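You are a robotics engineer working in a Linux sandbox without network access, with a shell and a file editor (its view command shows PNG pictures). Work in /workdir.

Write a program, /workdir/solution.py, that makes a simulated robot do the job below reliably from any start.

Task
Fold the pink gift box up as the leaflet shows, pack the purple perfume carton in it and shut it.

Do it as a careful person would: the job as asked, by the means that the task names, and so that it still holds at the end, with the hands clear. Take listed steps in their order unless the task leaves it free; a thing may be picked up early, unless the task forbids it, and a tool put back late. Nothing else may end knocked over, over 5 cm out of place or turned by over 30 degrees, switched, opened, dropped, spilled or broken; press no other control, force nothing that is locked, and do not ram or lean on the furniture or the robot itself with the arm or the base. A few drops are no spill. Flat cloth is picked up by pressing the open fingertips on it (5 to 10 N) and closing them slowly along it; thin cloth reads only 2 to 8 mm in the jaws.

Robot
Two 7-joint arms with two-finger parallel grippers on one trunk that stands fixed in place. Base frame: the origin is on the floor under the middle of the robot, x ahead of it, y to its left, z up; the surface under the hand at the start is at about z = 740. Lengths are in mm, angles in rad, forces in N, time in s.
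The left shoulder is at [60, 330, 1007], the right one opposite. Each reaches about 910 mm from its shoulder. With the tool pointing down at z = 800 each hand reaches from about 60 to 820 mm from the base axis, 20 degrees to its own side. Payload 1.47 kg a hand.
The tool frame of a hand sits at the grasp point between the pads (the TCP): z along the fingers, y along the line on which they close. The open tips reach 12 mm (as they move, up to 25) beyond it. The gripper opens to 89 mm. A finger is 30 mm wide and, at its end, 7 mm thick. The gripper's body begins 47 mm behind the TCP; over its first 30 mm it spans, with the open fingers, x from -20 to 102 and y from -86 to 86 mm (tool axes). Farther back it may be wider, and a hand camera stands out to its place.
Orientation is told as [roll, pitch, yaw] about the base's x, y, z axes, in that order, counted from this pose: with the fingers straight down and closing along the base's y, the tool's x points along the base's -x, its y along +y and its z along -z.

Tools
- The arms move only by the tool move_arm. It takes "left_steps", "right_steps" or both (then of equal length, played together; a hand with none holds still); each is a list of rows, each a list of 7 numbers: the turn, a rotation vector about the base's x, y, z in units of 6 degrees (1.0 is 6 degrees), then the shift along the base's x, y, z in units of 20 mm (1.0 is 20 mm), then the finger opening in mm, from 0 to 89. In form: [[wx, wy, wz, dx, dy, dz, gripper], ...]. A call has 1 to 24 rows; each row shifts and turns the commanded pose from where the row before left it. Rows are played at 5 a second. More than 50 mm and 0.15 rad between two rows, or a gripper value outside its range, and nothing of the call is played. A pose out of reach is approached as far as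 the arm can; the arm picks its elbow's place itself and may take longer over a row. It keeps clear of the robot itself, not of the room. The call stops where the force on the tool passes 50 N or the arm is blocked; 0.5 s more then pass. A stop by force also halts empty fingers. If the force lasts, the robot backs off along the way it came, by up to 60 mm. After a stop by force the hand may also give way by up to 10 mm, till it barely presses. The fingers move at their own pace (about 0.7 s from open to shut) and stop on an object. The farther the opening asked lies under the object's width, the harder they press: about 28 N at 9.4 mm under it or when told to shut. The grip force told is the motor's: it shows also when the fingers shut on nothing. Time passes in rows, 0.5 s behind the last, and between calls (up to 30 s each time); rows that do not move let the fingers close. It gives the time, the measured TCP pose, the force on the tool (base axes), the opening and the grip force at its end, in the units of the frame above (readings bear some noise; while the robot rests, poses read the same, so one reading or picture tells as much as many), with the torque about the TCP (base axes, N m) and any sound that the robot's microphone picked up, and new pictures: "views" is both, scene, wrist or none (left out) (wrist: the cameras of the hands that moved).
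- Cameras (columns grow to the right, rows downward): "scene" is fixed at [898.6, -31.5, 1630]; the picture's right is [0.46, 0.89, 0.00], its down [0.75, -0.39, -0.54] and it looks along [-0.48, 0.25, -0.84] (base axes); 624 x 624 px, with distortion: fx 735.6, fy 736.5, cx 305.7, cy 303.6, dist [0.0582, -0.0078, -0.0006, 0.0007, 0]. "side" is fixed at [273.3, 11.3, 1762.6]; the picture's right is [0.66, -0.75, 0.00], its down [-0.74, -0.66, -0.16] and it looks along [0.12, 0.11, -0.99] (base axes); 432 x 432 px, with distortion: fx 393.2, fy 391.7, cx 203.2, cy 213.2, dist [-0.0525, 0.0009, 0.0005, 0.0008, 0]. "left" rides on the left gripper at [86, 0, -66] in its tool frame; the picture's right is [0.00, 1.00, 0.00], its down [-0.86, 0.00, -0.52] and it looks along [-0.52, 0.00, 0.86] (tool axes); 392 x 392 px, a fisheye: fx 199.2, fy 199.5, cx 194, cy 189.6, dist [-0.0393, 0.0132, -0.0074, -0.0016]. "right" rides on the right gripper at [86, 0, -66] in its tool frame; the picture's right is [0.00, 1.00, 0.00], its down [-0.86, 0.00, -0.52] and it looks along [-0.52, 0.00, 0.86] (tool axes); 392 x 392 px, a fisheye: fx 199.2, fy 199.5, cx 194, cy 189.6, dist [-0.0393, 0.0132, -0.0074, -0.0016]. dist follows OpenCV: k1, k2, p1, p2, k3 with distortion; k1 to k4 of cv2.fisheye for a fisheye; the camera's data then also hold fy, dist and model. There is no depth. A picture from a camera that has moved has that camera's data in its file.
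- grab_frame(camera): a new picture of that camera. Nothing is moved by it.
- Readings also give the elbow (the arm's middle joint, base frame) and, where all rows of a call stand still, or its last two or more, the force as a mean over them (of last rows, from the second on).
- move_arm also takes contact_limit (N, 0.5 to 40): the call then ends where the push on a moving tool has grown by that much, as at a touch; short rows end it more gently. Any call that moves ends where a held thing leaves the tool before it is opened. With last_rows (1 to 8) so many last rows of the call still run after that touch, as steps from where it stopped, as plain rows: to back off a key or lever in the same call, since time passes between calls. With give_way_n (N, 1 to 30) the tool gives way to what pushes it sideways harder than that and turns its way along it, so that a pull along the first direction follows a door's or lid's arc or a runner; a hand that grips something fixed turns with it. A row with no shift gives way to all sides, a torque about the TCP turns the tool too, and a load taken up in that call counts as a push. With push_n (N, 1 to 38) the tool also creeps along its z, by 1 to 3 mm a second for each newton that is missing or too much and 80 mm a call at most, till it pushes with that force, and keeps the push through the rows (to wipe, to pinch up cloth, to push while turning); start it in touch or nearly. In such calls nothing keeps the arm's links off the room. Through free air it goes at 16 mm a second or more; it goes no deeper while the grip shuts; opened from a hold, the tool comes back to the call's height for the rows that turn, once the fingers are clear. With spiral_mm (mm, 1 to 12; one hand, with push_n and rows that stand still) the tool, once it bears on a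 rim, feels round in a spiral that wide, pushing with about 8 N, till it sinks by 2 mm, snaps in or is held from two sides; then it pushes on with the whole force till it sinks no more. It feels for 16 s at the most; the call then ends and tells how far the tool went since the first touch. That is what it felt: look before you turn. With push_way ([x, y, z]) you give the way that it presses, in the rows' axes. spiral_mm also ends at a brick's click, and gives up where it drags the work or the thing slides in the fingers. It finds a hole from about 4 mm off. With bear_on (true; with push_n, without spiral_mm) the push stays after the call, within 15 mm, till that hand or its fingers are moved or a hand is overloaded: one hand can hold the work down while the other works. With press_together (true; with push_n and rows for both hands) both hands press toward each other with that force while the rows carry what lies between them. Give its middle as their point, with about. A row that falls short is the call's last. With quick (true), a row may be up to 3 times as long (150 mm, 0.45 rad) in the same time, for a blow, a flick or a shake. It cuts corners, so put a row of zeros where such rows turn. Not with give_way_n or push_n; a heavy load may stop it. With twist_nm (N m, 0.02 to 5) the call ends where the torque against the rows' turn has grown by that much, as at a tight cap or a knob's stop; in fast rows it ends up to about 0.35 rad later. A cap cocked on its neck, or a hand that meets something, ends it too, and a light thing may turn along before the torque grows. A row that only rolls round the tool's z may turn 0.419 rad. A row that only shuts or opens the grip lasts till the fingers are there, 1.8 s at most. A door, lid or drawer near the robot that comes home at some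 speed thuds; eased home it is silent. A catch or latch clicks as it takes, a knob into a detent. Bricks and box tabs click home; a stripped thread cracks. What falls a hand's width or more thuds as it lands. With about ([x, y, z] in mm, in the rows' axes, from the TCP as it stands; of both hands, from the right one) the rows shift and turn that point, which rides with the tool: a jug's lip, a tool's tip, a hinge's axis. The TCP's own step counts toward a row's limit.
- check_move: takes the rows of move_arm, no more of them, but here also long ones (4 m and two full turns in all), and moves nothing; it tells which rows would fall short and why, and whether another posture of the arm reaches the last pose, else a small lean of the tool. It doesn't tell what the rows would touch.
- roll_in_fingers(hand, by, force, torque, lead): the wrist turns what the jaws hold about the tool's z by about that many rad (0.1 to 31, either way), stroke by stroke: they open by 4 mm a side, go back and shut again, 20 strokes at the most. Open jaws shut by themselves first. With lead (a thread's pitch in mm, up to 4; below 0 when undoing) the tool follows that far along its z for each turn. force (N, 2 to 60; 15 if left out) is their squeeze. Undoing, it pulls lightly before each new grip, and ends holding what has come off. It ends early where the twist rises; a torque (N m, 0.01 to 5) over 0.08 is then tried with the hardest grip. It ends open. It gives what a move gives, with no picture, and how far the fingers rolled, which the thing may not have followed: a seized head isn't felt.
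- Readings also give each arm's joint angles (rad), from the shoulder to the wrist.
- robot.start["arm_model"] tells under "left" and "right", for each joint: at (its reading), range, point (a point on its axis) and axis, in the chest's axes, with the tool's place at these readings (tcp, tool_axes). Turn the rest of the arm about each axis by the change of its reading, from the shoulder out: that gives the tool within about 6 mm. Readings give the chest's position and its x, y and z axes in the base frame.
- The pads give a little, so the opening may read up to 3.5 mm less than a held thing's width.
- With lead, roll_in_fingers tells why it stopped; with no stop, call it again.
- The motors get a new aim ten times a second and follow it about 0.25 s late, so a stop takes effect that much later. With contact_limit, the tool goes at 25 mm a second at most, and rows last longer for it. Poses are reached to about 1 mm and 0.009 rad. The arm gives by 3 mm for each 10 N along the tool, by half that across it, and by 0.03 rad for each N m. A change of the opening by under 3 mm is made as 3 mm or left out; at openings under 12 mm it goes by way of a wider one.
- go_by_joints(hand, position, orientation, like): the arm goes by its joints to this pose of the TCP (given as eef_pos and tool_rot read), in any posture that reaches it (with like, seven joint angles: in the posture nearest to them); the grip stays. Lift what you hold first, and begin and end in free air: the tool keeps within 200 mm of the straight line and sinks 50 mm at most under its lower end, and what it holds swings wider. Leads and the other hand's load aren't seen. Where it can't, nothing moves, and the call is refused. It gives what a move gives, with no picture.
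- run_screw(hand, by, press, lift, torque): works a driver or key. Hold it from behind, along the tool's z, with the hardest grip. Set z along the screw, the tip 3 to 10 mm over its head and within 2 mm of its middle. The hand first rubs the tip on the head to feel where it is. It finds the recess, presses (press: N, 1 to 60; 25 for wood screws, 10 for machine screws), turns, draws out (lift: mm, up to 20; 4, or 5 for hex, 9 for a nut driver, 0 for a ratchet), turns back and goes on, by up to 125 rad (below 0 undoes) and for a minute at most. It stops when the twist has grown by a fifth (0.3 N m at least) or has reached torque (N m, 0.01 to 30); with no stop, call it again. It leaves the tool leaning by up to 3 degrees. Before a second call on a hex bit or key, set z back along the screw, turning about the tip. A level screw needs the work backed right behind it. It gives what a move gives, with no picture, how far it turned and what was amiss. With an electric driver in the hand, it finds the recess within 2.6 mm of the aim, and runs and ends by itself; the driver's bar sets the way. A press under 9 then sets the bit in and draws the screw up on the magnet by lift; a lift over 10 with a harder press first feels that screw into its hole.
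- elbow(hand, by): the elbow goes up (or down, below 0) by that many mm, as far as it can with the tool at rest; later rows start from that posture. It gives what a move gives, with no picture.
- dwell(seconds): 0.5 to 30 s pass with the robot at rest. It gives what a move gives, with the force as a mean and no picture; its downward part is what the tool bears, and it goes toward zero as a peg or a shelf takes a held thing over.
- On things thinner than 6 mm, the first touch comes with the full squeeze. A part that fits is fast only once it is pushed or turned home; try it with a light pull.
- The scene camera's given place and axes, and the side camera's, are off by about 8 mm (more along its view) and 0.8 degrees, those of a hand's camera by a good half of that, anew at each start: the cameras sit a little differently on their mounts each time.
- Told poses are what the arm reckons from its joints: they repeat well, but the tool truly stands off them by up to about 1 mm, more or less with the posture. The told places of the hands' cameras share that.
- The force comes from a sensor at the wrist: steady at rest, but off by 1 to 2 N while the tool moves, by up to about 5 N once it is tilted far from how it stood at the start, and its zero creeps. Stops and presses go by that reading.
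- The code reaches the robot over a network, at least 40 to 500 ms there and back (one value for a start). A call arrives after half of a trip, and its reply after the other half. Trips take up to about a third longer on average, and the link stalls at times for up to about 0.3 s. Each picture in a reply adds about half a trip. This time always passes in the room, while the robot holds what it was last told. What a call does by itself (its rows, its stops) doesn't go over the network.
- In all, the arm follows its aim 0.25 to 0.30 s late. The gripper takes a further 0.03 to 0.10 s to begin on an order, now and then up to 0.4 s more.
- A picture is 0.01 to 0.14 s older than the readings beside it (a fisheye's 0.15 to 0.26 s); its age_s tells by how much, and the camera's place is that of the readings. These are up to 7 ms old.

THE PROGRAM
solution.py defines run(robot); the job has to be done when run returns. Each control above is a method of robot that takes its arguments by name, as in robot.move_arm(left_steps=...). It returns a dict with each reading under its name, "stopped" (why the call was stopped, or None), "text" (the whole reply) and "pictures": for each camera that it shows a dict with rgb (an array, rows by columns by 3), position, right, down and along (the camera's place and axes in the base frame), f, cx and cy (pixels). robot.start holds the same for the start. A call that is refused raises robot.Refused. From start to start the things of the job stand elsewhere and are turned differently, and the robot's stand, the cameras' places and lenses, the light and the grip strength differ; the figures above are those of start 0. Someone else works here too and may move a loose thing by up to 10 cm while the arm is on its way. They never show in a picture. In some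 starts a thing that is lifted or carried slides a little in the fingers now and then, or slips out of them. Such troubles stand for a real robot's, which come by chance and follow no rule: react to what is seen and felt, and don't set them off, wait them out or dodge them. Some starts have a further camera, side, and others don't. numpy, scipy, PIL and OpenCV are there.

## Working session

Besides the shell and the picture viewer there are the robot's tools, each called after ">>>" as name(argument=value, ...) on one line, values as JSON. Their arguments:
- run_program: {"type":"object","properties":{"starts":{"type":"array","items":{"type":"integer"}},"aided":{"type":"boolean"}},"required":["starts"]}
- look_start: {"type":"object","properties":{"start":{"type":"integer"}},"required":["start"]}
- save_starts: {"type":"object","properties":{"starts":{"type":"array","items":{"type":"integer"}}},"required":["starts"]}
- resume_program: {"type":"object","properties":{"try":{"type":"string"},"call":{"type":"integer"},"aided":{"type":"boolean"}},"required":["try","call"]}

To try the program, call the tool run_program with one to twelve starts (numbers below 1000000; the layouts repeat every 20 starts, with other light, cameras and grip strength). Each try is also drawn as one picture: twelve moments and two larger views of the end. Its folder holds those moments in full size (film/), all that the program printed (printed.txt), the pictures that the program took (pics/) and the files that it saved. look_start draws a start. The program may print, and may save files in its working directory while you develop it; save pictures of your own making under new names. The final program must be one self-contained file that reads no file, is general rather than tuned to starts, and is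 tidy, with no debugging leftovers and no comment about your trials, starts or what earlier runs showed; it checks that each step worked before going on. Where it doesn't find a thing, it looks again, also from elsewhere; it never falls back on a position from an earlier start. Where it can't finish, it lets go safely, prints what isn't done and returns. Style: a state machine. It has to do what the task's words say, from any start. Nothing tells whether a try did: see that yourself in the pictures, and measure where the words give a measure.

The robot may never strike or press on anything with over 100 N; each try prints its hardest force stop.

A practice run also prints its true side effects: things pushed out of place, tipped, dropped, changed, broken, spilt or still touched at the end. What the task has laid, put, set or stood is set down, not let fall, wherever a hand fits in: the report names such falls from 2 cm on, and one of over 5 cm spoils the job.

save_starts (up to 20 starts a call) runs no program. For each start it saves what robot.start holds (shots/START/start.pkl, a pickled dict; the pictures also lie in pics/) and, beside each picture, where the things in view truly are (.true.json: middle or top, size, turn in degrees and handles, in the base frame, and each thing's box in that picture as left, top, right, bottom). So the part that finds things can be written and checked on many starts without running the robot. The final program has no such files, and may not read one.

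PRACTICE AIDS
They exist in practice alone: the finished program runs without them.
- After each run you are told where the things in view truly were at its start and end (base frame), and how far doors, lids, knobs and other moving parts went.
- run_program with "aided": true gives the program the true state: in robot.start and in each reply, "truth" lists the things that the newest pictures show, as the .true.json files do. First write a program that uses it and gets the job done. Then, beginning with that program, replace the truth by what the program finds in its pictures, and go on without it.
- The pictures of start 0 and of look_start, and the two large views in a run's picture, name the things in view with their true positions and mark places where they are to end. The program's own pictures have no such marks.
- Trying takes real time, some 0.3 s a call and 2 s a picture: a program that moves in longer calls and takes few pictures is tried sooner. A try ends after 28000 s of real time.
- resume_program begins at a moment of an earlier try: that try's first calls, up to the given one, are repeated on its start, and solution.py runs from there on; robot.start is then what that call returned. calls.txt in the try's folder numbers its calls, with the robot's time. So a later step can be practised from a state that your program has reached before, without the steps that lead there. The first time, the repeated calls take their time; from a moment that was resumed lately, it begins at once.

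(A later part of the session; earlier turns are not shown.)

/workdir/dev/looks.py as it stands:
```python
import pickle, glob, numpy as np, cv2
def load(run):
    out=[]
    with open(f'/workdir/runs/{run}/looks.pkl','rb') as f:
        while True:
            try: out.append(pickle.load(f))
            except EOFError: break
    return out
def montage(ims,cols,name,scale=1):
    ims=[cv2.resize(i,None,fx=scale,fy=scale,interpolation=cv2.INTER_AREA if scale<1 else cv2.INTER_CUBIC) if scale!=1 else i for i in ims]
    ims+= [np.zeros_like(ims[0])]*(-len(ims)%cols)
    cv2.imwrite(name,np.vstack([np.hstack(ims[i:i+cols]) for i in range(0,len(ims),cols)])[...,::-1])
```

>>> run_program(starts=[10,15,6,16,7,14,18,1], aided=true)

```text
start 10: the program ran to its end; ended at 1247 s after 559 calls; force stops 0; side effects: none; picture: runs/077_start10/film.png
truly, at the start (base frame, mm): pink gift box middle [386.0, 130.0, 741.0], turned -98.0 degrees; purple perfume carton middle [412.0, -139.0, 758.0], turned -118.0 degrees; pink gift box inside top [390.0, 129.0, 743.0], turned -98.0 degrees; pink gift box left back ear middle [480.0, 231.0, 741.0], turned to 0.0 degrees (shut 90.0, open 0.0); pink gift box left wall top middle [407.0, 278.0, 741.0], turned to 0.0 degrees (shut 90.0, open 0.0); pink gift box left outer wall middle [403.0, 248.0, 741.0], turned to -0.0 degrees (shut 90.0, open 0.0); pink gift box left inner wall middle [411.0, 307.0, 741.0], turned to 0.0 degrees (shut 90.0, open 0.0); pink gift box left lid wing middle [559.0, 207.0, 741.0], turned to 0.0 degrees (shut 90.0, open 0.0); pink gift box left front ear middle [323.0, 253.0, 741.0], turned to -0.0 degrees (shut 90.0, open 0.0); pink gift box back wall middle [466.0,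 118.0, 741.0], turned to -0.0 degrees (shut 90.0, open 0.0); pink gift box right inner wall middle [361.0, -48.0, 741.0], turned to 0.0 degrees (shut 90.0, open 0.0); pink gift box lid middle [544.0, 107.0, 741.0], turned to -0.0 degrees (shut 90.0, open 0.0); pink gift box right back ear middle [448.0, 6.0, 741.0], turned to 0.0 degrees (shut 90.0, open 0.0); pink gift box right wall top middle [365.0, -19.0, 741.0], turned to 0.0 degrees (shut 90.0, open 0.0); pink gift box right outer wall middle [369.0, 11.0, 741.0], turned to -0.0 degrees (shut 90.0, open 0.0); pink gift box right lid wing middle [530.0, 7.0, 741.0], turned to 0.0 degrees (shut 90.0, open 0.0)
truly, at the end (base frame, mm): pink gift box middle [462.0, 136.0, 741.0], turned -88.0 degrees; pink gift box left wall top middle [459.0, 226.0, 794.0], turned to 93.5 degrees (shut 90.0, open 0.0); pink gift box right wall top middle [465.0, 45.0, 794.0], turned to 92.8 degrees (shut 90.0, open 0.0); pink gift box left outer wall middle [459.0, 229.0, 768.0], turned to 89.5 degrees (shut 90.0, open 0.0); pink gift box left lid wing middle [460.0, 216.0, 773.0], turned to 94.5 degrees (shut 90.0, open 0.0); pink gift box right outer wall middle [466.0, 42.0, 768.0], turned to 89.5 degrees (shut 90.0, open 0.0); pink gift box left inner wall middle [459.0, 222.0, 768.0], turned to 85.8 degrees (shut 90.0, open 0.0); pink gift box right inner wall middle [465.0, 49.0, 768.0], turned to 86.4 degrees (shut 90.0, open 0.0); pink gift box lid middle [463.0, 136.0, 792.0], turned to 91.5 degrees (shut 90.0, open 0.0); pink gift box front wall middle [408.0, 134.0, 768.0], turned to 89.4 degrees (shut 90.0, open 0.0); pink gift box tuck flap middle [411.0, 134.0, 767.0], turned to 88.0 degrees (shut 90.0, open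 0.0); pink gift box back wall middle [516.0, 138.0, 768.0], turned to 90.9 degrees (shut 90.0, open 0.0); gift box leaflet middle [760.0, 128.0, 873.0], turned -95.0 degrees
truly, parts that move: pink gift box left back ear turns from 90 (shut) to 0 (open) degrees: 0 at the start, -43.8 to 163.1 on the way, 89.5 at the end; pink gift box left wall top turns from 90 (shut) to 0 (open) degrees: 0 at the start, -0.3 to 95 on the way, 93.5 at the end; pink gift box left outer wall turns from 90 (shut) to 0 (open) degrees: -0 at the start, -0 to 90.1 on the way, 89.5 at the end; pink gift box left inner wall turns from 90 (shut) to 0 (open) degrees: 0 at the start, 0 to 108.7 on the way, 85.8 at the end; pink gift box left lid wing turns from 90 (shut) to 0 (open) degrees: 0 at the start, -4.6 to 172 on the way, 94.5 at the end; pink gift box left front ear turns from 90 (shut) to 0 (open) degrees: -0 at the start, -78.8 to 164.5 on the way, 89.5 at the end; pink gift box back wall turns from 90 (shut) to 0 (open) degrees: -0 at the start, -0 to 157.4 on the way, 90.9 at the end; pink gift box right inner wall turns from 90 (shut) to 0 (open) degrees: 0 at the start, 0 to 109.2 on the way, 86.4 at the end

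start 15: the program ran to its end; ended at 1074 s after 538 calls; force stops 0; side effects: none; picture: runs/077_start15/film.png
truly, at the start (base frame, mm): pink gift box middle [364.0, -49.0, 741.0], turned -97.0 degrees; purple perfume carton middle [442.0, -322.0, 758.0], turned -57.0 degrees; pink gift box inside top [368.0, -49.0, 743.0], turned -97.0 degrees; pink gift box left back ear middle [457.0, 54.0, 741.0], turned to 0.0 degrees (shut 90.0, open 0.0); pink gift box left lid wing middle [536.0, 31.0, 741.0], turned to 0.0 degrees (shut 90.0, open 0.0); pink gift box left outer wall middle [379.0, 70.0, 741.0], turned to -0.0 degrees (shut 90.0, open 0.0); pink gift box left wall top middle [383.0, 100.0, 741.0], turned to 0.0 degrees (shut 90.0, open 0.0); pink gift box left inner wall middle [387.0, 129.0, 741.0], turned to 0.0 degrees (shut 90.0, open 0.0); pink gift box back wall middle [444.0, -59.0, 741.0], turned to -0.0 degrees (shut 90.0, open 0.0); pink gift box lid middle [522.0, -69.0, 741.0], turned to -0.0 degrees (shut 90.0, open 0.0); pink gift box left front ear middle [300.0, 74.0, 741.0], turned to -0.0 degrees (shut 90.0, open 0.0); pink gift box right inner wall middle [341.0, -227.0, 741.0], turned to 0.0 degrees (shut 90.0, open 0.0); pink gift box right back ear middle [428.0, -171.0, 741.0], turned to 0.0 degrees (shut 90.0, open 0.0); pink gift box tuck flap middle [597.0, -79.0, 741.0], turned to 0.0 degrees (shut 90.0, open 0.0); pink gift box right wall top middle [345.0, -198.0, 741.0], turned to 0.0 degrees (shut 90.0, open 0.0); pink gift box right lid wing middle [510.0, -170.0, 741.0], turned to 0.0 degrees (shut 90.0, open 0.0)
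truly, at the end (base frame, mm): pink gift box middle [466.0, 135.0, 741.0], turned -85.0 degrees; purple perfume carton middle [459.0, 133.0, 761.0], turned -85.0 degrees; pink gift box inside top [470.0, 135.0, 743.0], turned -85.0 degrees; pink gift box left wall top middle [458.0, 224.0, 794.0], turned to 93.5 degrees (shut 90.0, open 0.0); pink gift box right wall top middle [474.0, 45.0, 794.0], turned to 93.3 degrees (shut 90.0, open 0.0); pink gift box right front ear middle [443.0, 42.0, 767.0], turned to 89.5 degrees (shut 90.0, open 0.0); pink gift box left outer wall middle [458.0, 228.0, 768.0], turned to 89.5 degrees (shut 90.0, open 0.0); pink gift box left front ear middle [428.0, 222.0, 767.0], turned to 89.5 degrees (shut 90.0, open 0.0); pink gift box left lid wing middle [459.0, 216.0, 773.0], turned to 91.9 degrees (shut 90.0, open 0.0); pink gift box right outer wall middle [474.0, 41.0, 768.0], turned to 89.5 degrees (shut 90.0, open 0.0); pink gift box left inner wall middle [458.0, 221.0, 768.0], turned to 85.7 degrees (shut 90.0, open 0.0); pink gift box right lid wing middle [473.0, 53.0, 773.0], turned to 91.5 degrees (shut 90.0, open 0.0); pink gift box right inner wall middle [473.0, 48.0, 768.0], turned to 85.9 degrees (shut 90.0, open 0.0); pink gift box left back ear middle [488.0, 227.0, 766.0], turned to 89.5 degrees (shut 90.0, open 0.0); pink gift box right back ear middle [504.0, 47.0, 766.0], turned to 89.5 degrees (shut 90.0, open 0.0); pink gift box lid middle [467.0, 135.0, 792.0], turned to 91.5 degrees (shut 90.0, open 0.0)
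truly, parts that move: pink gift box left back ear turns from 90 (shut) to 0 (open) degrees: 0 at the start, -63 to 161.6 on the way, 89.5 at the end; pink gift box left lid wing turns from 90 (shut) to 0 (open) degrees: 0 at the start, -3.5 to 172 on the way, 91.9 at the end; pink gift box left outer wall turns from 90 (shut) to 0 (open) degrees: -0 at the start, -0 to 90.3 on the way, 89.5 at the end; pink gift box left wall top turns from 90 (shut) to 0 (open) degrees: 0 at the start, -0.3 to 95 on the way, 93.5 at the end; pink gift box left inner wall turns from 90 (shut) to 0 (open) degrees: 0 at the start, 0 to 109.1 on the way, 85.7 at the end; pink gift box back wall turns from 90 (shut) to 0 (open) degrees: -0 at the start, -0 to 159 on the way, 90.7 at the end; pink gift box lid turns from 90 (shut) to 0 (open) degrees: -0 at the start, -54.2 to 91.5 on the way, 91.5 at the end; pink gift box left front ear turns from 90 (shut) to 0 (open) degrees: -0 at the start, -78.5 to 164.6 on the way, 89.5 at the end

start 6: the program ran to its end; ended at 1060 s after 544 calls; force stops 0; side effects: none; picture: runs/077_start6/film.png
truly, at the start (base frame, mm): pink gift box middle [421.0, 216.0, 741.0], turned -59.0 degrees; purple perfume carton middle [470.0, -132.0, 758.0], turned 45.0 degrees; pink gift box inside top [424.0, 218.0, 743.0], turned -59.0 degrees; pink gift box left lid wing middle [505.0, 386.0, 741.0], turned to 0.0 degrees (shut 90.0, open 0.0); pink gift box left back ear middle [429.0, 354.0, 741.0], turned to 0.0 degrees (shut 90.0, open 0.0); pink gift box lid middle [557.0, 299.0, 741.0], turned to -0.0 degrees (shut 90.0, open 0.0); pink gift box tuck flap middle [621.0, 339.0, 741.0], turned to 0.0 degrees (shut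 90.0, open 0.0); pink gift box right inner wall middle [514.0, 63.0, 741.0], turned to 0.0 degrees (shut 90.0, open 0.0); pink gift box back wall middle [489.0, 258.0, 741.0], turned to -0.0 degrees (shut 90.0, open 0.0); pink gift box left wall top middle [342.0, 344.0, 741.0], turned to 0.0 degrees (shut 90.0, open 0.0); pink gift box right wall top middle [499.0, 88.0, 741.0], turned to 0.0 degrees (shut 90.0, open 0.0); pink gift box left outer wall middle [358.0, 319.0, 741.0], turned to -0.0 degrees (shut 90.0, open 0.0); pink gift box left inner wall middle [327.0, 369.0, 741.0], turned to 0.0 degrees (shut 90.0, open 0.0); gift box leaflet middle [756.0, 103.0, 873.0], turned -107.0 degrees; pink gift box right outer wall middle [483.0, 114.0, 741.0], turned to -0.0 degrees (shut 90.0, open 0.0); pink gift box right front ear middle [412.0, 78.0, 741.0], turned to -0.0 degrees (shut 90.0, open 0.0)
truly, at the end (base frame, mm): pink gift box middle [463.0, 130.0, 741.0], turned -89.0 degrees; purple perfume carton middle [457.0, 117.0, 761.0], turned 91.0 degrees; pink gift box inside top [467.0, 130.0, 743.0], turned -89.0 degrees; pink gift box right wall top middle [465.0, 39.0, 794.0], turned to 93.0 degrees (shut 90.0, open 0.0); pink gift box left wall top middle [461.0, 220.0, 794.0], turned to 92.8 degrees (shut 90.0, open 0.0); pink gift box right front ear middle [434.0, 39.0, 767.0], turned to 89.5 degrees (shut 90.0, open 0.0); pink gift box right outer wall middle [465.0, 36.0, 768.0], turned to 89.5 degrees (shut 90.0, open 0.0); pink gift box right lid wing middle [465.0, 48.0, 773.0], turned to 91.6 degrees (shut 90.0, open 0.0); pink gift box left front ear middle [431.0, 219.0, 767.0], turned to 89.5 degrees (shut 90.0, open 0.0); pink gift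 box left outer wall middle [461.0, 223.0, 768.0], turned to 89.5 degrees (shut 90.0, open 0.0); pink gift box left lid wing middle [462.0, 211.0, 773.0], turned to 92.8 degrees (shut 90.0, open 0.0); pink gift box right inner wall middle [465.0, 43.0, 768.0], turned to 86.2 degrees (shut 90.0, open 0.0); pink gift box left inner wall middle [461.0, 216.0, 768.0], turned to 86.4 degrees (shut 90.0, open 0.0); pink gift box right back ear middle [495.0, 40.0, 766.0], turned to 89.5 degrees (shut 90.0, open 0.0); pink gift box left back ear middle [491.0, 220.0, 766.0], turned to 89.5 degrees (shut 90.0, open 0.0); pink gift box lid middle [464.0, 130.0, 792.0], turned to 91.5 degrees (shut 90.0, open 0.0)
truly, parts that move: pink gift box left lid wing turns from 90 (shut) to 0 (open) degrees: 0 at the start, -4.1 to 172 on the way, 92.8 at the end; pink gift box left back ear turns from 90 (shut) to 0 (open) degrees: 0 at the start, -41.6 to 161.8 on the way, 89.5 at the end; pink gift box lid turns from 90 (shut) to 0 (open) degrees: -0 at the start, -55.6 to 91.5 on the way, 91.5 at the end; pink gift box tuck flap turns from 90 (shut) to 0 (open) degrees: 0 at the start, -1.3 to 105.2 on the way, 88 at the end; pink gift box right inner wall turns from 90 (shut) to 0 (open) degrees: 0 at the start, 0 to 108.2 on the way, 86.2 at the end; pink gift box back wall turns from 90 (shut) to 0 (open) degrees: -0 at the start, -0 to 157.1 on the way, 90.6 at the end; pink gift box left wall top turns from 90 (shut) to 0 (open) degrees: 0 at the start, -0.4 to 94.3 on the way, 92.8 at the end; pink gift box right wall top turns from 90 (shut) to 0 (open) degrees: 0 at the start, -0.5 to 98.4 on the way, 93 at the end

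start 16: the program ran to its end; ended at 989 s after 520 calls; force stops 0; side effects: none; picture: runs/077_start16/film.png
truly, at the start (base frame, mm): pink gift box middle [376.0, 27.0, 741.0], turned -46.0 degrees; purple perfume carton middle [387.0, -323.0, 758.0], turned 102.0 degrees; pink gift box inside top [379.0, 30.0, 743.0], turned -46.0 degrees; pink gift box lid middle [492.0, 138.0, 741.0], turned to -0.0 degrees (shut 90.0, open 0.0); pink gift box left lid wing middle [422.0, 211.0, 741.0], turned to 0.0 degrees (shut 90.0, open 0.0); pink gift box back wall middle [435.0, 83.0, 741.0], turned to -0.0 degrees (shut 90.0, open 0.0); pink gift box left back ear middle [355.0, 164.0, 741.0], turned to 0.0 degrees (shut 90.0, open 0.0); pink gift box tuck flap middle [546.0, 190.0, 741.0], turned to -0.0 degrees (shut 90.0, open 0.0); pink gift box left outer wall middle [293.0, 114.0, 741.0], turned to -0.0 degrees (shut 90.0, open 0.0); pink gift box right lid wing middle [562.0, 65.0, 741.0], turned to 0.0 degrees (shut 90.0, open 0.0); pink gift box left wall top middle [273.0, 136.0, 741.0], turned to 0.0 degrees (shut 90.0, open 0.0); pink gift box right back ear middle [512.0, 0.0, 741.0], turned to 0.0 degrees (shut 90.0, open 0.0); pink gift box left inner wall middle [252.0, 157.0, 741.0], turned to 0.0 degrees (shut 90.0, open 0.0); pink gift box right inner wall middle [500.0, -102.0, 741.0], turned to 0.0 degrees (shut 90.0, open 0.0); pink gift box right outer wall middle [459.0, -59.0, 741.0], turned to -0.0 degrees (shut 90.0, open 0.0); pink gift box front wall middle [318.0, -28.0, 741.0], turned to 0.0 degrees (shut 90.0, open 0.0)
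truly, at the end (base frame, mm): pink gift box middle [464.0, 141.0, 741.0], turned -92.0 degrees; purple perfume carton middle [457.0, 141.0, 761.0], turned 88.0 degrees; pink gift box inside top [468.0, 141.0, 743.0], turned -92.0 degrees; pink gift box left wall top middle [467.0, 231.0, 794.0], turned to 93.5 degrees (shut 90.0, open 0.0); pink gift box right wall top middle [460.0, 51.0, 794.0], turned to 93.1 degrees (shut 90.0, open 0.0); pink gift box left front ear middle [436.0, 232.0, 767.0], turned to 89.5 degrees (shut 90.0, open 0.0); pink gift box left outer wall middle [467.0, 234.0, 768.0], turned to 89.5 degrees (shut 90.0, open 0.0); pink gift box left lid wing middle [467.0, 222.0, 773.0], turned to 92.7 degrees (shut 90.0, open 0.0); pink gift box right front ear middle [430.0, 52.0, 767.0], turned to 89.5 degrees (shut 90.0, open 0.0); pink gift box right outer wall middle [460.0, 47.0, 768.0], turned to 89.5 degrees (shut 90.0, open 0.0); pink gift box left inner wall middle [467.0, 227.0, 768.0], turned to 85.8 degrees (shut 90.0, open 0.0); pink gift box right lid wing middle [461.0, 60.0, 773.0], turned to 93.0 degrees (shut 90.0, open 0.0); pink gift box right inner wall middle [460.0, 54.0, 768.0], turned to 86.1 degrees (shut 90.0, open 0.0); pink gift box left back ear middle [497.0, 230.0, 766.0], turned to 89.5 degrees (shut 90.0, open 0.0); pink gift box right back ear middle [490.0, 50.0, 766.0], turned to 89.5 degrees (shut 90.0, open 0.0); pink gift box lid middle [464.0, 141.0, 792.0], turned to 91.5 degrees (shut 90.0, open 0.0)
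truly, parts that move: pink gift box lid turns from 90 (shut) to 0 (open) degrees: -0 at the start, -54.8 to 91.5 on the way, 91.5 at the end; pink gift box left lid wing turns from 90 (shut) to 0 (open) degrees: 0 at the start, -4.6 to 172 on the way, 92.7 at the end; pink gift box back wall turns from 90 (shut) to 0 (open) degrees: -0 at the start, -0 to 158 on the way, 90.6 at the end; pink gift box left back ear turns from 90 (shut) to 0 (open) degrees: 0 at the start, -44.2 to 162.8 on the way, 89.5 at the end; pink gift box tuck flap turns from 90 (shut) to 0 (open) degrees: -0 at the start, -1.5 to 109.9 on the way, 88 at the end; pink gift box left outer wall turns from 90 (shut) to 0 (open) degrees: -0 at the start, -0 to 90.5 on the way, 89.5 at the end; pink gift box right lid wing turns from 90 (shut) to 0 (open) degrees: 0 at the start, -0.1 to 172 on the way, 93 at the end; pink gift box left wall top turns from 90 (shut) to 0 (open) degrees: 0 at the start, -1.6 to 95 on the way, 93.5 at the end

start 7: the program ran to its end; ended at 1285 s after 556 calls; force stops 0; side effects: none; picture: runs/077_start7/film.png
truly, at the start (base frame, mm): pink gift box middle [462.0, 150.0, 741.0], turned -96.0 degrees; purple perfume carton middle [602.0, -80.0, 758.0], turned -132.0 degrees; pink gift box inside top [466.0, 149.0, 743.0], turned -96.0 degrees; pink gift box right inner wall middle [444.0, -28.0, 741.0], turned to 0.0 degrees (shut 90.0, open 0.0); pink gift box right wall top middle [447.0, 1.0, 741.0], turned to 0.0 degrees (shut 90.0, open 0.0); pink gift box right outer wall middle [450.0, 31.0, 741.0], turned to -0.0 degrees (shut 90.0, open 0.0); pink gift box right back ear middle [529.0, 29.0, 741.0], turned to 0.0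 degrees (shut 90.0, open 0.0); pink gift box right front ear middle [372.0, 45.0, 741.0], turned to -0.0 degrees (shut 90.0, open 0.0); pink gift box right lid wing middle [611.0, 33.0, 741.0], turned to 0.0 degrees (shut 90.0, open 0.0); pink gift box left front ear middle [395.0, 271.0, 741.0], turned to -0.0 degrees (shut 90.0, open 0.0); pink gift box front wall middle [382.0, 158.0, 741.0], turned to -0.0 degrees (shut 90.0, open 0.0); pink gift box left outer wall middle [475.0, 269.0, 741.0], turned to -0.0 degrees (shut 90.0, open 0.0); pink gift box back wall middle [542.0, 142.0, 741.0], turned to -0.0 degrees (shut 90.0, open 0.0); pink gift box left wall top middle [478.0, 299.0, 741.0], turned to 0.0 degrees (shut 90.0, open 0.0); pink gift box left inner wall middle [481.0, 328.0, 741.0], turned to 0.0 degrees (shut 90.0, open 0.0); pink gift box left back ear middle [553.0, 255.0, 741.0], turned to 0.0 degrees (shut 90.0, open 0.0)
truly, at the end (base frame, mm): pink gift box middle [457.0, 137.0, 741.0], turned -86.0 degrees; purple perfume carton middle [451.0, 135.0, 761.0], turned -86.0 degrees; pink gift box inside top [461.0, 137.0, 743.0], turned -86.0 degrees; pink gift box left wall top middle [451.0, 227.0, 794.0], turned to 93.4 degrees (shut 90.0, open 0.0); pink gift box right wall top middle [462.0, 46.0, 794.0], turned to 92.8 degrees (shut 90.0, open 0.0); pink gift box left outer wall middle [451.0, 230.0, 768.0], turned to 89.5 degrees (shut 90.0, open 0.0); pink gift box right front ear middle [431.0, 45.0, 767.0], turned to 89.5 degrees (shut 90.0, open 0.0); pink gift box left front ear middle [420.0, 225.0, 767.0], turned to 89.5 degrees (shut 90.0, open 0.0); pink gift box left lid wing middle [452.0, 217.0, 773.0], turned to 93.8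 degrees (shut 90.0, open 0.0); pink gift box right outer wall middle [462.0, 43.0, 768.0], turned to 89.5 degrees (shut 90.0, open 0.0); pink gift box left inner wall middle [451.0, 223.0, 768.0], turned to 85.8 degrees (shut 90.0, open 0.0); pink gift box right lid wing middle [462.0, 56.0, 773.0], turned to 94.6 degrees (shut 90.0, open 0.0); pink gift box right inner wall middle [462.0, 50.0, 768.0], turned to 86.4 degrees (shut 90.0, open 0.0); pink gift box left back ear middle [481.0, 228.0, 766.0], turned to 89.5 degrees (shut 90.0, open 0.0); pink gift box right back ear middle [492.0, 48.0, 766.0], turned to 89.5 degrees (shut 90.0, open 0.0); pink gift box lid middle [457.0, 137.0, 792.0], turned to 91.5 degrees (shut 90.0, open 0.0)
truly, parts that move: pink gift box right inner wall turns from 90 (shut) to 0 (open) degrees: 0 at the start, 0 to 108.7 on the way, 86.4 at the end; pink gift box right wall top turns from 90 (shut) to 0 (open) degrees: 0 at the start, -0.6 to 98.2 on the way, 92.8 at the end; pink gift box right outer wall turns from 90 (shut) to 0 (open) degrees: -0 at the start, -0 to 90.5 on the way, 89.5 at the end; pink gift box right back ear turns from 90 (shut) to 0 (open) degrees: 0 at the start, -60 to 160.5 on the way, 89.5 at the end; pink gift box right front ear turns from 90 (shut) to 0 (open) degrees: -0 at the start, -78.3 to 165.1 on the way, 89.5 at the end; pink gift box right lid wing turns from 90 (shut) to 0 (open) degrees: 0 at the start, 0 to 172 on the way, 94.6 at the end; pink gift box left front ear turns from 90 (shut) to 0 (open) degrees: -0 at the start, -78.3 to 164.8 on the way, 89.5 at the end; pink gift box front wall turns from 90 (shut) to 0 (open) degrees: -0 at the start, -2.4 to 161.1 on the way, 89.3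 at the end

start 14: the program ran to its end; ended at 1076 s after 553 calls; force stops 0; side effects: none; picture: runs/077_start14/film.png
truly, at the start (base frame, mm): pink gift box middle [479.0, 66.0, 741.0], turned -34.0 degrees; purple perfume carton middle [460.0, -214.0, 758.0], turned 6.0 degrees; pink gift box inside top [482.0, 70.0, 743.0], turned -34.0 degrees; pink gift box right front ear middle [528.0, -63.0, 741.0], turned to -0.0 degrees (shut 90.0, open 0.0); pink gift box front wall middle [434.0, 0.0, 741.0], turned to 0.0 degrees (shut 90.0, open 0.0); pink gift box left back ear middle [431.0, 196.0, 741.0], turned to 0.0 degrees (shut 90.0, open 0.0); pink gift box left wall top middle [356.0, 151.0, 741.0], turned to 0.0 degrees (shut 90.0, open 0.0); pink gift box left lid wing middle [487.0, 256.0, 741.0], turned to 0.0 degrees (shut 90.0, open 0.0); pink gift box left outer wall middle [380.0, 134.0, 741.0], turned to -0.0 degrees (shut 90.0, open 0.0); pink gift box left inner wall middle [332.0, 168.0, 741.0], turned to 0.0 degrees (shut 90.0, open 0.0); pink gift box right outer wall middle [578.0, -1.0, 741.0], turned to -0.0 degrees (shut 90.0, open 0.0); pink gift box right wall top middle [603.0, -18.0, 741.0], turned to 0.0 degrees (shut 90.0, open 0.0); pink gift box right inner wall middle [627.0, -35.0, 741.0], turned to 0.0 degrees (shut 90.0, open 0.0); pink gift box back wall middle [525.0, 133.0, 741.0], turned to -0.0 degrees (shut 90.0, open 0.0); pink gift box left front ear middle [341.0, 65.0, 741.0], turned to -0.0 degrees (shut 90.0, open 0.0); pink gift box lid middle [570.0, 198.0, 741.0], turned to -0.0 degrees (shut 90.0, open 0.0)
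truly, at the end (base frame, mm): pink gift box middle [461.0, 138.0, 741.0], turned -89.0 degrees; purple perfume carton middle [456.0, 136.0, 761.0], turned 90.0 degrees; pink gift box inside top [465.0, 138.0, 743.0], turned -89.0 degrees; pink gift box left wall top middle [460.0, 228.0, 794.0], turned to 93.5 degrees (shut 90.0, open 0.0); pink gift box right wall top middle [462.0, 48.0, 794.0], turned to 93.0 degrees (shut 90.0, open 0.0); pink gift box left front ear middle [430.0, 228.0, 767.0], turned to 89.5 degrees (shut 90.0, open 0.0); pink gift box left outer wall middle [460.0, 232.0, 768.0], turned to 89.5 degrees (shut 90.0, open 0.0); pink gift box left lid wing middle [461.0, 219.0, 773.0], turned to 92.5 degrees (shut 90.0, open 0.0); pink gift box right front ear middle [432.0, 48.0, 767.0], turned to 89.5 degrees (shut 90.0, open 0.0); pink gift box right outer wall middle [463.0, 44.0, 768.0], turned to 89.5 degrees (shut 90.0, open 0.0); pink gift box left inner wall middle [461.0, 224.0, 768.0], turned to 85.8 degrees (shut 90.0, open 0.0); pink gift box right lid wing middle [463.0, 56.0, 773.0], turned to 90.5 degrees (shut 90.0, open 0.0); pink gift box right inner wall middle [462.0, 52.0, 768.0], turned to 86.3 degrees (shut 90.0, open 0.0); pink gift box left back ear middle [491.0, 228.0, 766.0], turned to 89.5 degrees (shut 90.0, open 0.0); pink gift box right back ear middle [493.0, 48.0, 766.0], turned to 89.5 degrees (shut 90.0, open 0.0); pink gift box lid middle [462.0, 138.0, 792.0], turned to 91.5 degrees (shut 90.0, open 0.0)
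truly, parts that move: pink gift box right front ear turns from 90 (shut) to 0 (open) degrees: -0 at the start, -76.1 to 163.3 on the way, 89.5 at the end; pink gift box front wall turns from 90 (shut) to 0 (open) degrees: 0 at the start, 0 to 160.5 on the way, 89.6 at the end; pink gift box left back ear turns from 90 (shut) to 0 (open) degrees: 0 at the start, -40.6 to 162.4 on the way, 89.5 at the end; pink gift box left wall top turns from 90 (shut) to 0 (open) degrees: 0 at the start, -0.4 to 95 on the way, 93.5 at the end; pink gift box left lid wing turns from 90 (shut) to 0 (open) degrees: 0 at the start, -5.1 to 172 on the way, 92.5 at the end; pink gift box left outer wall turns from 90 (shut) to 0 (open) degrees: -0 at the start, -0 to 90.8 on the way, 89.5 at the end; pink gift box left inner wall turns from 90 (shut) to 0 (open) degrees: 0 at the start, 0 to 104.7 on the way, 85.8 at the end; pink gift box right outer wall turns from 90 (shut) to 0 (open) degrees: -0 at the start, -0.1 to 90.5 on the way, 89.5 at the end

start 18: the program ran to its end; ended at 1130 s after 565 calls; force stops 0; side effects: none; picture: runs/077_start18/film.png
truly, at the start (base frame, mm): pink gift box middle [392.0, 183.0, 741.0], turned -118.0 degrees; purple perfume carton middle [505.0, -245.0, 758.0], turned -57.0 degrees; pink gift box inside top [396.0, 181.0, 743.0], turned -118.0 degrees; pink gift box left outer wall middle [448.0, 289.0, 741.0], turned to -0.0 degrees (shut 90.0, open 0.0); pink gift box left wall top middle [462.0, 315.0, 741.0], turned to 0.0 degrees (shut 90.0, open 0.0); pink gift box left back ear middle [515.0, 246.0, 741.0], turned to 0.0 degrees (shut 90.0, open 0.0); pink gift box left inner wall middle [476.0,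 341.0, 741.0], turned to 0.0 degrees (shut 90.0, open 0.0); pink gift box left front ear middle [375.0, 320.0, 741.0], turned to -0.0 degrees (shut 90.0, open 0.0); pink gift box back wall middle [464.0, 145.0, 741.0], turned to -0.0 degrees (shut 90.0, open 0.0); pink gift box front wall middle [321.0, 220.0, 741.0], turned to 0.0 degrees (shut 90.0, open 0.0); pink gift box left lid wing middle [581.0, 197.0, 741.0], turned to 0.0 degrees (shut 90.0, open 0.0); pink gift box lid middle [533.0, 108.0, 741.0], turned to -0.0 degrees (shut 90.0, open 0.0); pink gift box right outer wall middle [336.0, 77.0, 741.0], turned to -0.0 degrees (shut 90.0, open 0.0); pink gift box right back ear middle [409.0, 45.0, 741.0], turned to 0.0 degrees (shut 90.0, open 0.0); pink gift box right front ear middle [269.0, 119.0, 741.0], turned to -0.0 degrees (shut 90.0, open 0.0); pink gift box tuck flap middle [600.0, 73.0, 741.0], turned to -0.0 degrees (shut 90.0, open 0.0)
truly, at the end (base frame, mm): pink gift box middle [464.0, 135.0, 741.0], turned -87.0 degrees; purple perfume carton middle [456.0, 134.0, 761.0], turned -88.0 degrees; pink gift box inside top [468.0, 135.0, 743.0], turned -87.0 degrees; pink gift box left wall top middle [460.0, 225.0, 794.0], turned to 93.6 degrees (shut 90.0, open 0.0); pink gift box right wall top middle [468.0, 45.0, 794.0], turned to 92.8 degrees (shut 90.0, open 0.0); pink gift box right front ear middle [437.0, 43.0, 767.0], turned to 89.5 degrees (shut 90.0, open 0.0); pink gift box left front ear middle [429.0, 224.0, 767.0], turned to 89.5 degrees (shut 90.0, open 0.0); pink gift box left outer wall middle [460.0, 228.0, 768.0], turned to 89.5 degrees (shut 90.0, open 0.0); pink gift box left lid wing middle [461.0, 217.0, 773.0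], turned to 90.2 degrees (shut 90.0, open 0.0); pink gift box right outer wall middle [468.0, 41.0, 768.0], turned to 89.5 degrees (shut 90.0, open 0.0); pink gift box right lid wing middle [468.0, 53.0, 773.0], turned to 90.9 degrees (shut 90.0, open 0.0); pink gift box left inner wall middle [460.0, 221.0, 768.0], turned to 85.7 degrees (shut 90.0, open 0.0); pink gift box right inner wall middle [468.0, 49.0, 768.0], turned to 86.4 degrees (shut 90.0, open 0.0); pink gift box left back ear middle [490.0, 226.0, 766.0], turned to 89.5 degrees (shut 90.0, open 0.0); pink gift box right back ear middle [498.0, 46.0, 766.0], turned to 89.5 degrees (shut 90.0, open 0.0); pink gift box lid middle [464.0, 135.0, 792.0], turned to 91.5 degrees (shut 90.0, open 0.0)
truly, parts that move: pink gift box left outer wall turns from 90 (shut) to 0 (open) degrees: -0 at the start, -0 to 90.1 on the way, 89.5 at the end; pink gift box left wall top turns from 90 (shut) to 0 (open) degrees: 0 at the start, -0.8 to 95 on the way, 93.6 at the end; pink gift box left back ear turns from 90 (shut) to 0 (open) degrees: 0 at the start, -44.5 to 161.1 on the way, 89.5 at the end; pink gift box left inner wall turns from 90 (shut) to 0 (open) degrees: 0 at the start, 0 to 108 on the way, 85.7 at the end; pink gift box left front ear turns from 90 (shut) to 0 (open) degrees: -0 at the start, -77.9 to 164 on the way, 89.5 at the end; pink gift box back wall turns from 90 (shut) to 0 (open) degrees: -0 at the start, -0 to 158.4 on the way, 91.1 at the end; pink gift box front wall turns from 90 (shut) to 0 (open) degrees: 0 at the start, 0 to 160.9 on the way, 89.3 at the end; pink gift box left lid wing turns from 90 (shut) to 0 (open) degrees: 0 at the start, -4.9 to 167.4 on the way, 90.2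 at the end

start 1: the program ran to its end; ended at 1117 s after 577 calls; force stops 0; side effects: none; picture: runs/077_start1/film.png
truly, at the start (base frame, mm): pink gift box middle [429.0, 80.0, 741.0], turned 27.0 degrees; purple perfume carton middle [372.0, -173.0, 758.0], turned 172.0 degrees; pink gift box inside top [427.0, 83.0, 743.0], turned 27.0 degrees; pink gift box back wall middle [392.0, 152.0, 741.0], turned to -0.0 degrees (shut 90.0, open 0.0); pink gift box right back ear middle [494.0, 202.0, 741.0], turned to 0.0 degrees (shut 90.0, open 0.0); pink gift box lid middle [356.0, 222.0, 741.0], turned to -0.0 degrees (shut 90.0, open 0.0); pink gift box right lid wing middle [446.0, 269.0, 741.0], turned to 0.0 degrees (shut 90.0, open 0.0); pink gift box right outer wall middle [536.0, 134.0, 741.0], turned to -0.0 degrees (shut 90.0, open 0.0); pink gift box right wall top middle [562.0, 148.0, 741.0], turned to 0.0 degrees (shut 90.0, open 0.0); pink gift box front wall middle [465.0, 8.0, 741.0], turned to 0.0 degrees (shut 90.0, open 0.0); pink gift box left front ear middle [364.0, -42.0, 741.0], turned to -0.0 degrees (shut 90.0, open 0.0); pink gift box left back ear middle [292.0, 98.0, 741.0], turned to 0.0 degrees (shut 90.0, open 0.0); pink gift box right inner wall middle [588.0, 161.0, 741.0], turned to 0.0 degrees (shut 90.0, open 0.0); gift box leaflet middle [738.0, 8.0, 873.0], turned -108.0 degrees; pink gift box tuck flap middle [322.0, 289.0, 741.0], turned to -0.0 degrees (shut 90.0, open 0.0); pink gift box left lid wing middle [265.0, 176.0, 741.0], turned to 0.0 degrees (shut 90.0, open 0.0)
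truly, at the end (base frame, mm): pink gift box middle [462.0, 136.0, 741.0], turned -90.0 degrees; purple perfume carton middle [456.0, 137.0, 761.0], turned -90.0 degrees; pink gift box left wall top middle [461.0, 227.0, 794.0], turned to 93.4 degrees (shut 90.0, open 0.0); pink gift box right wall top middle [462.0, 46.0, 794.0], turned to 92.5 degrees (shut 90.0, open 0.0); pink gift box left front ear middle [431.0, 226.0, 767.0], turned to 89.5 degrees (shut 90.0, open 0.0); pink gift box left outer wall middle [461.0, 230.0, 768.0], turned to 89.5 degrees (shut 90.0, open 0.0); pink gift box left lid wing middle [462.0, 219.0, 773.0], turned to 89.1 degrees (shut 90.0, open 0.0); pink gift box right front ear middle [431.0, 46.0, 767.0], turned to 89.5 degrees (shut 90.0, open 0.0); pink gift box right outer wall middle [462.0, 43.0, 768.0], turned to 89.5 degrees (shut 90.0, open 0.0); pink gift box right lid wing middle [463.0, 55.0, 773.0], turned to 92.5 degrees (shut 90.0, open 0.0); pink gift box left inner wall middle [461.0, 223.0, 768.0], turned to 85.8 degrees (shut 90.0, open 0.0); pink gift box right inner wall middle [462.0, 50.0, 768.0], turned to 86.7 degrees (shut 90.0, open 0.0); pink gift box left back ear middle [491.0, 227.0, 766.0], turned to 89.5 degrees (shut 90.0, open 0.0); pink gift box lid middle [463.0, 136.0, 792.0], turned to 91.5 degrees (shut 90.0, open 0.0); pink gift box front wall middle [408.0, 136.0, 768.0], turned to 89.8 degrees (shut 90.0, open 0.0); pink gift box tuck flap middle [410.0, 136.0, 767.0], turned to 88.0 degrees (shut 90.0, open 0.0)
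truly, parts that move: pink gift box back wall turns from 90 (shut) to 0 (open) degrees: -0 at the start, -0 to 156.5 on the way, 90.7 at the end; pink gift box right back ear turns from 90 (shut) to 0 (open) degrees: 0 at the start, -54.6 to 162.6 on the way, 89.5 at the end; pink gift box lid turns from 90 (shut) to 0 (open) degrees: -0 at the start, -55.5 to 91.5 on the way, 91.5 at the end; pink gift box right lid wing turns from 90 (shut) to 0 (open) degrees: 0 at the start, -0.1 to 172 on the way, 92.5 at the end; pink gift box right outer wall turns from 90 (shut) to 0 (open) degrees: -0 at the start, -0 to 90.5 on the way, 89.5 at the end; pink gift box right wall top turns from 90 (shut) to 0 (open) degrees: 0 at the start, -1.1 to 98.6 on the way, 92.5 at the end; pink gift box front wall turns from 90 (shut) to 0 (open) degrees: 0 at the start, 0 to 161.1 on the way, 89.8 at the end; pink gift box left front ear turns from 90 (shut) to 0 (open) degrees: -0 at the start, -78.4 to 164.1 on the way, 89.5 at the end
```

```bash
cd /workdir; dev/sm 075
```

```text
## 075_start*
grep: /workdir/runs/075_start*//log.txt: No such file or directory
```

```bash
cd /workdir; for f in head eyes job; do cp dev/s_$f.py dev/s_${f}_077.py; done; ls runs | tail -14; dev/sm 077 150 8; tail -qn1 runs/077_*/log.txt | cut -c1-60
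```

```text
069_start16
070_start16
071_start16
072_start16
073_start16
074_start16
077_start1
077_start10
077_start14
077_start15
077_start16
077_start18
077_start6
077_start7
## 077_start1
1117 Done: the box is folded up, packed and shut.
## 077_start10
1245 Done: the box is folded up, packed and shut.
## 077_start14
1076 Done: the box is folded up, packed and shut.
## 077_start15
1073 Done: the box is folded up, packed and shut.
## 077_start16
 989 Done: the box is folded up, packed and shut.
## 077_start18
1129 Done: the box is folded up, packed and shut.
## 077_start6
1060 Done: the box is folded up, packed and shut.
## 077_start7
1284 Done: the box is folded up, packed and shut.
1117 Done: the box is folded up, packed and shut.
1245 Done: the box is folded up, packed and shut.
1076 Done: the box is folded up, packed and shut.
1073 Done: the box is folded up, packed and shut.
 989 Done: the box is folded up, packed and shut.
1129 Done: the box is folded up, packed and shut.
1060 Done: the box is folded up, packed and shut.
1284 Done: the box is folded up, packed and shut.
```

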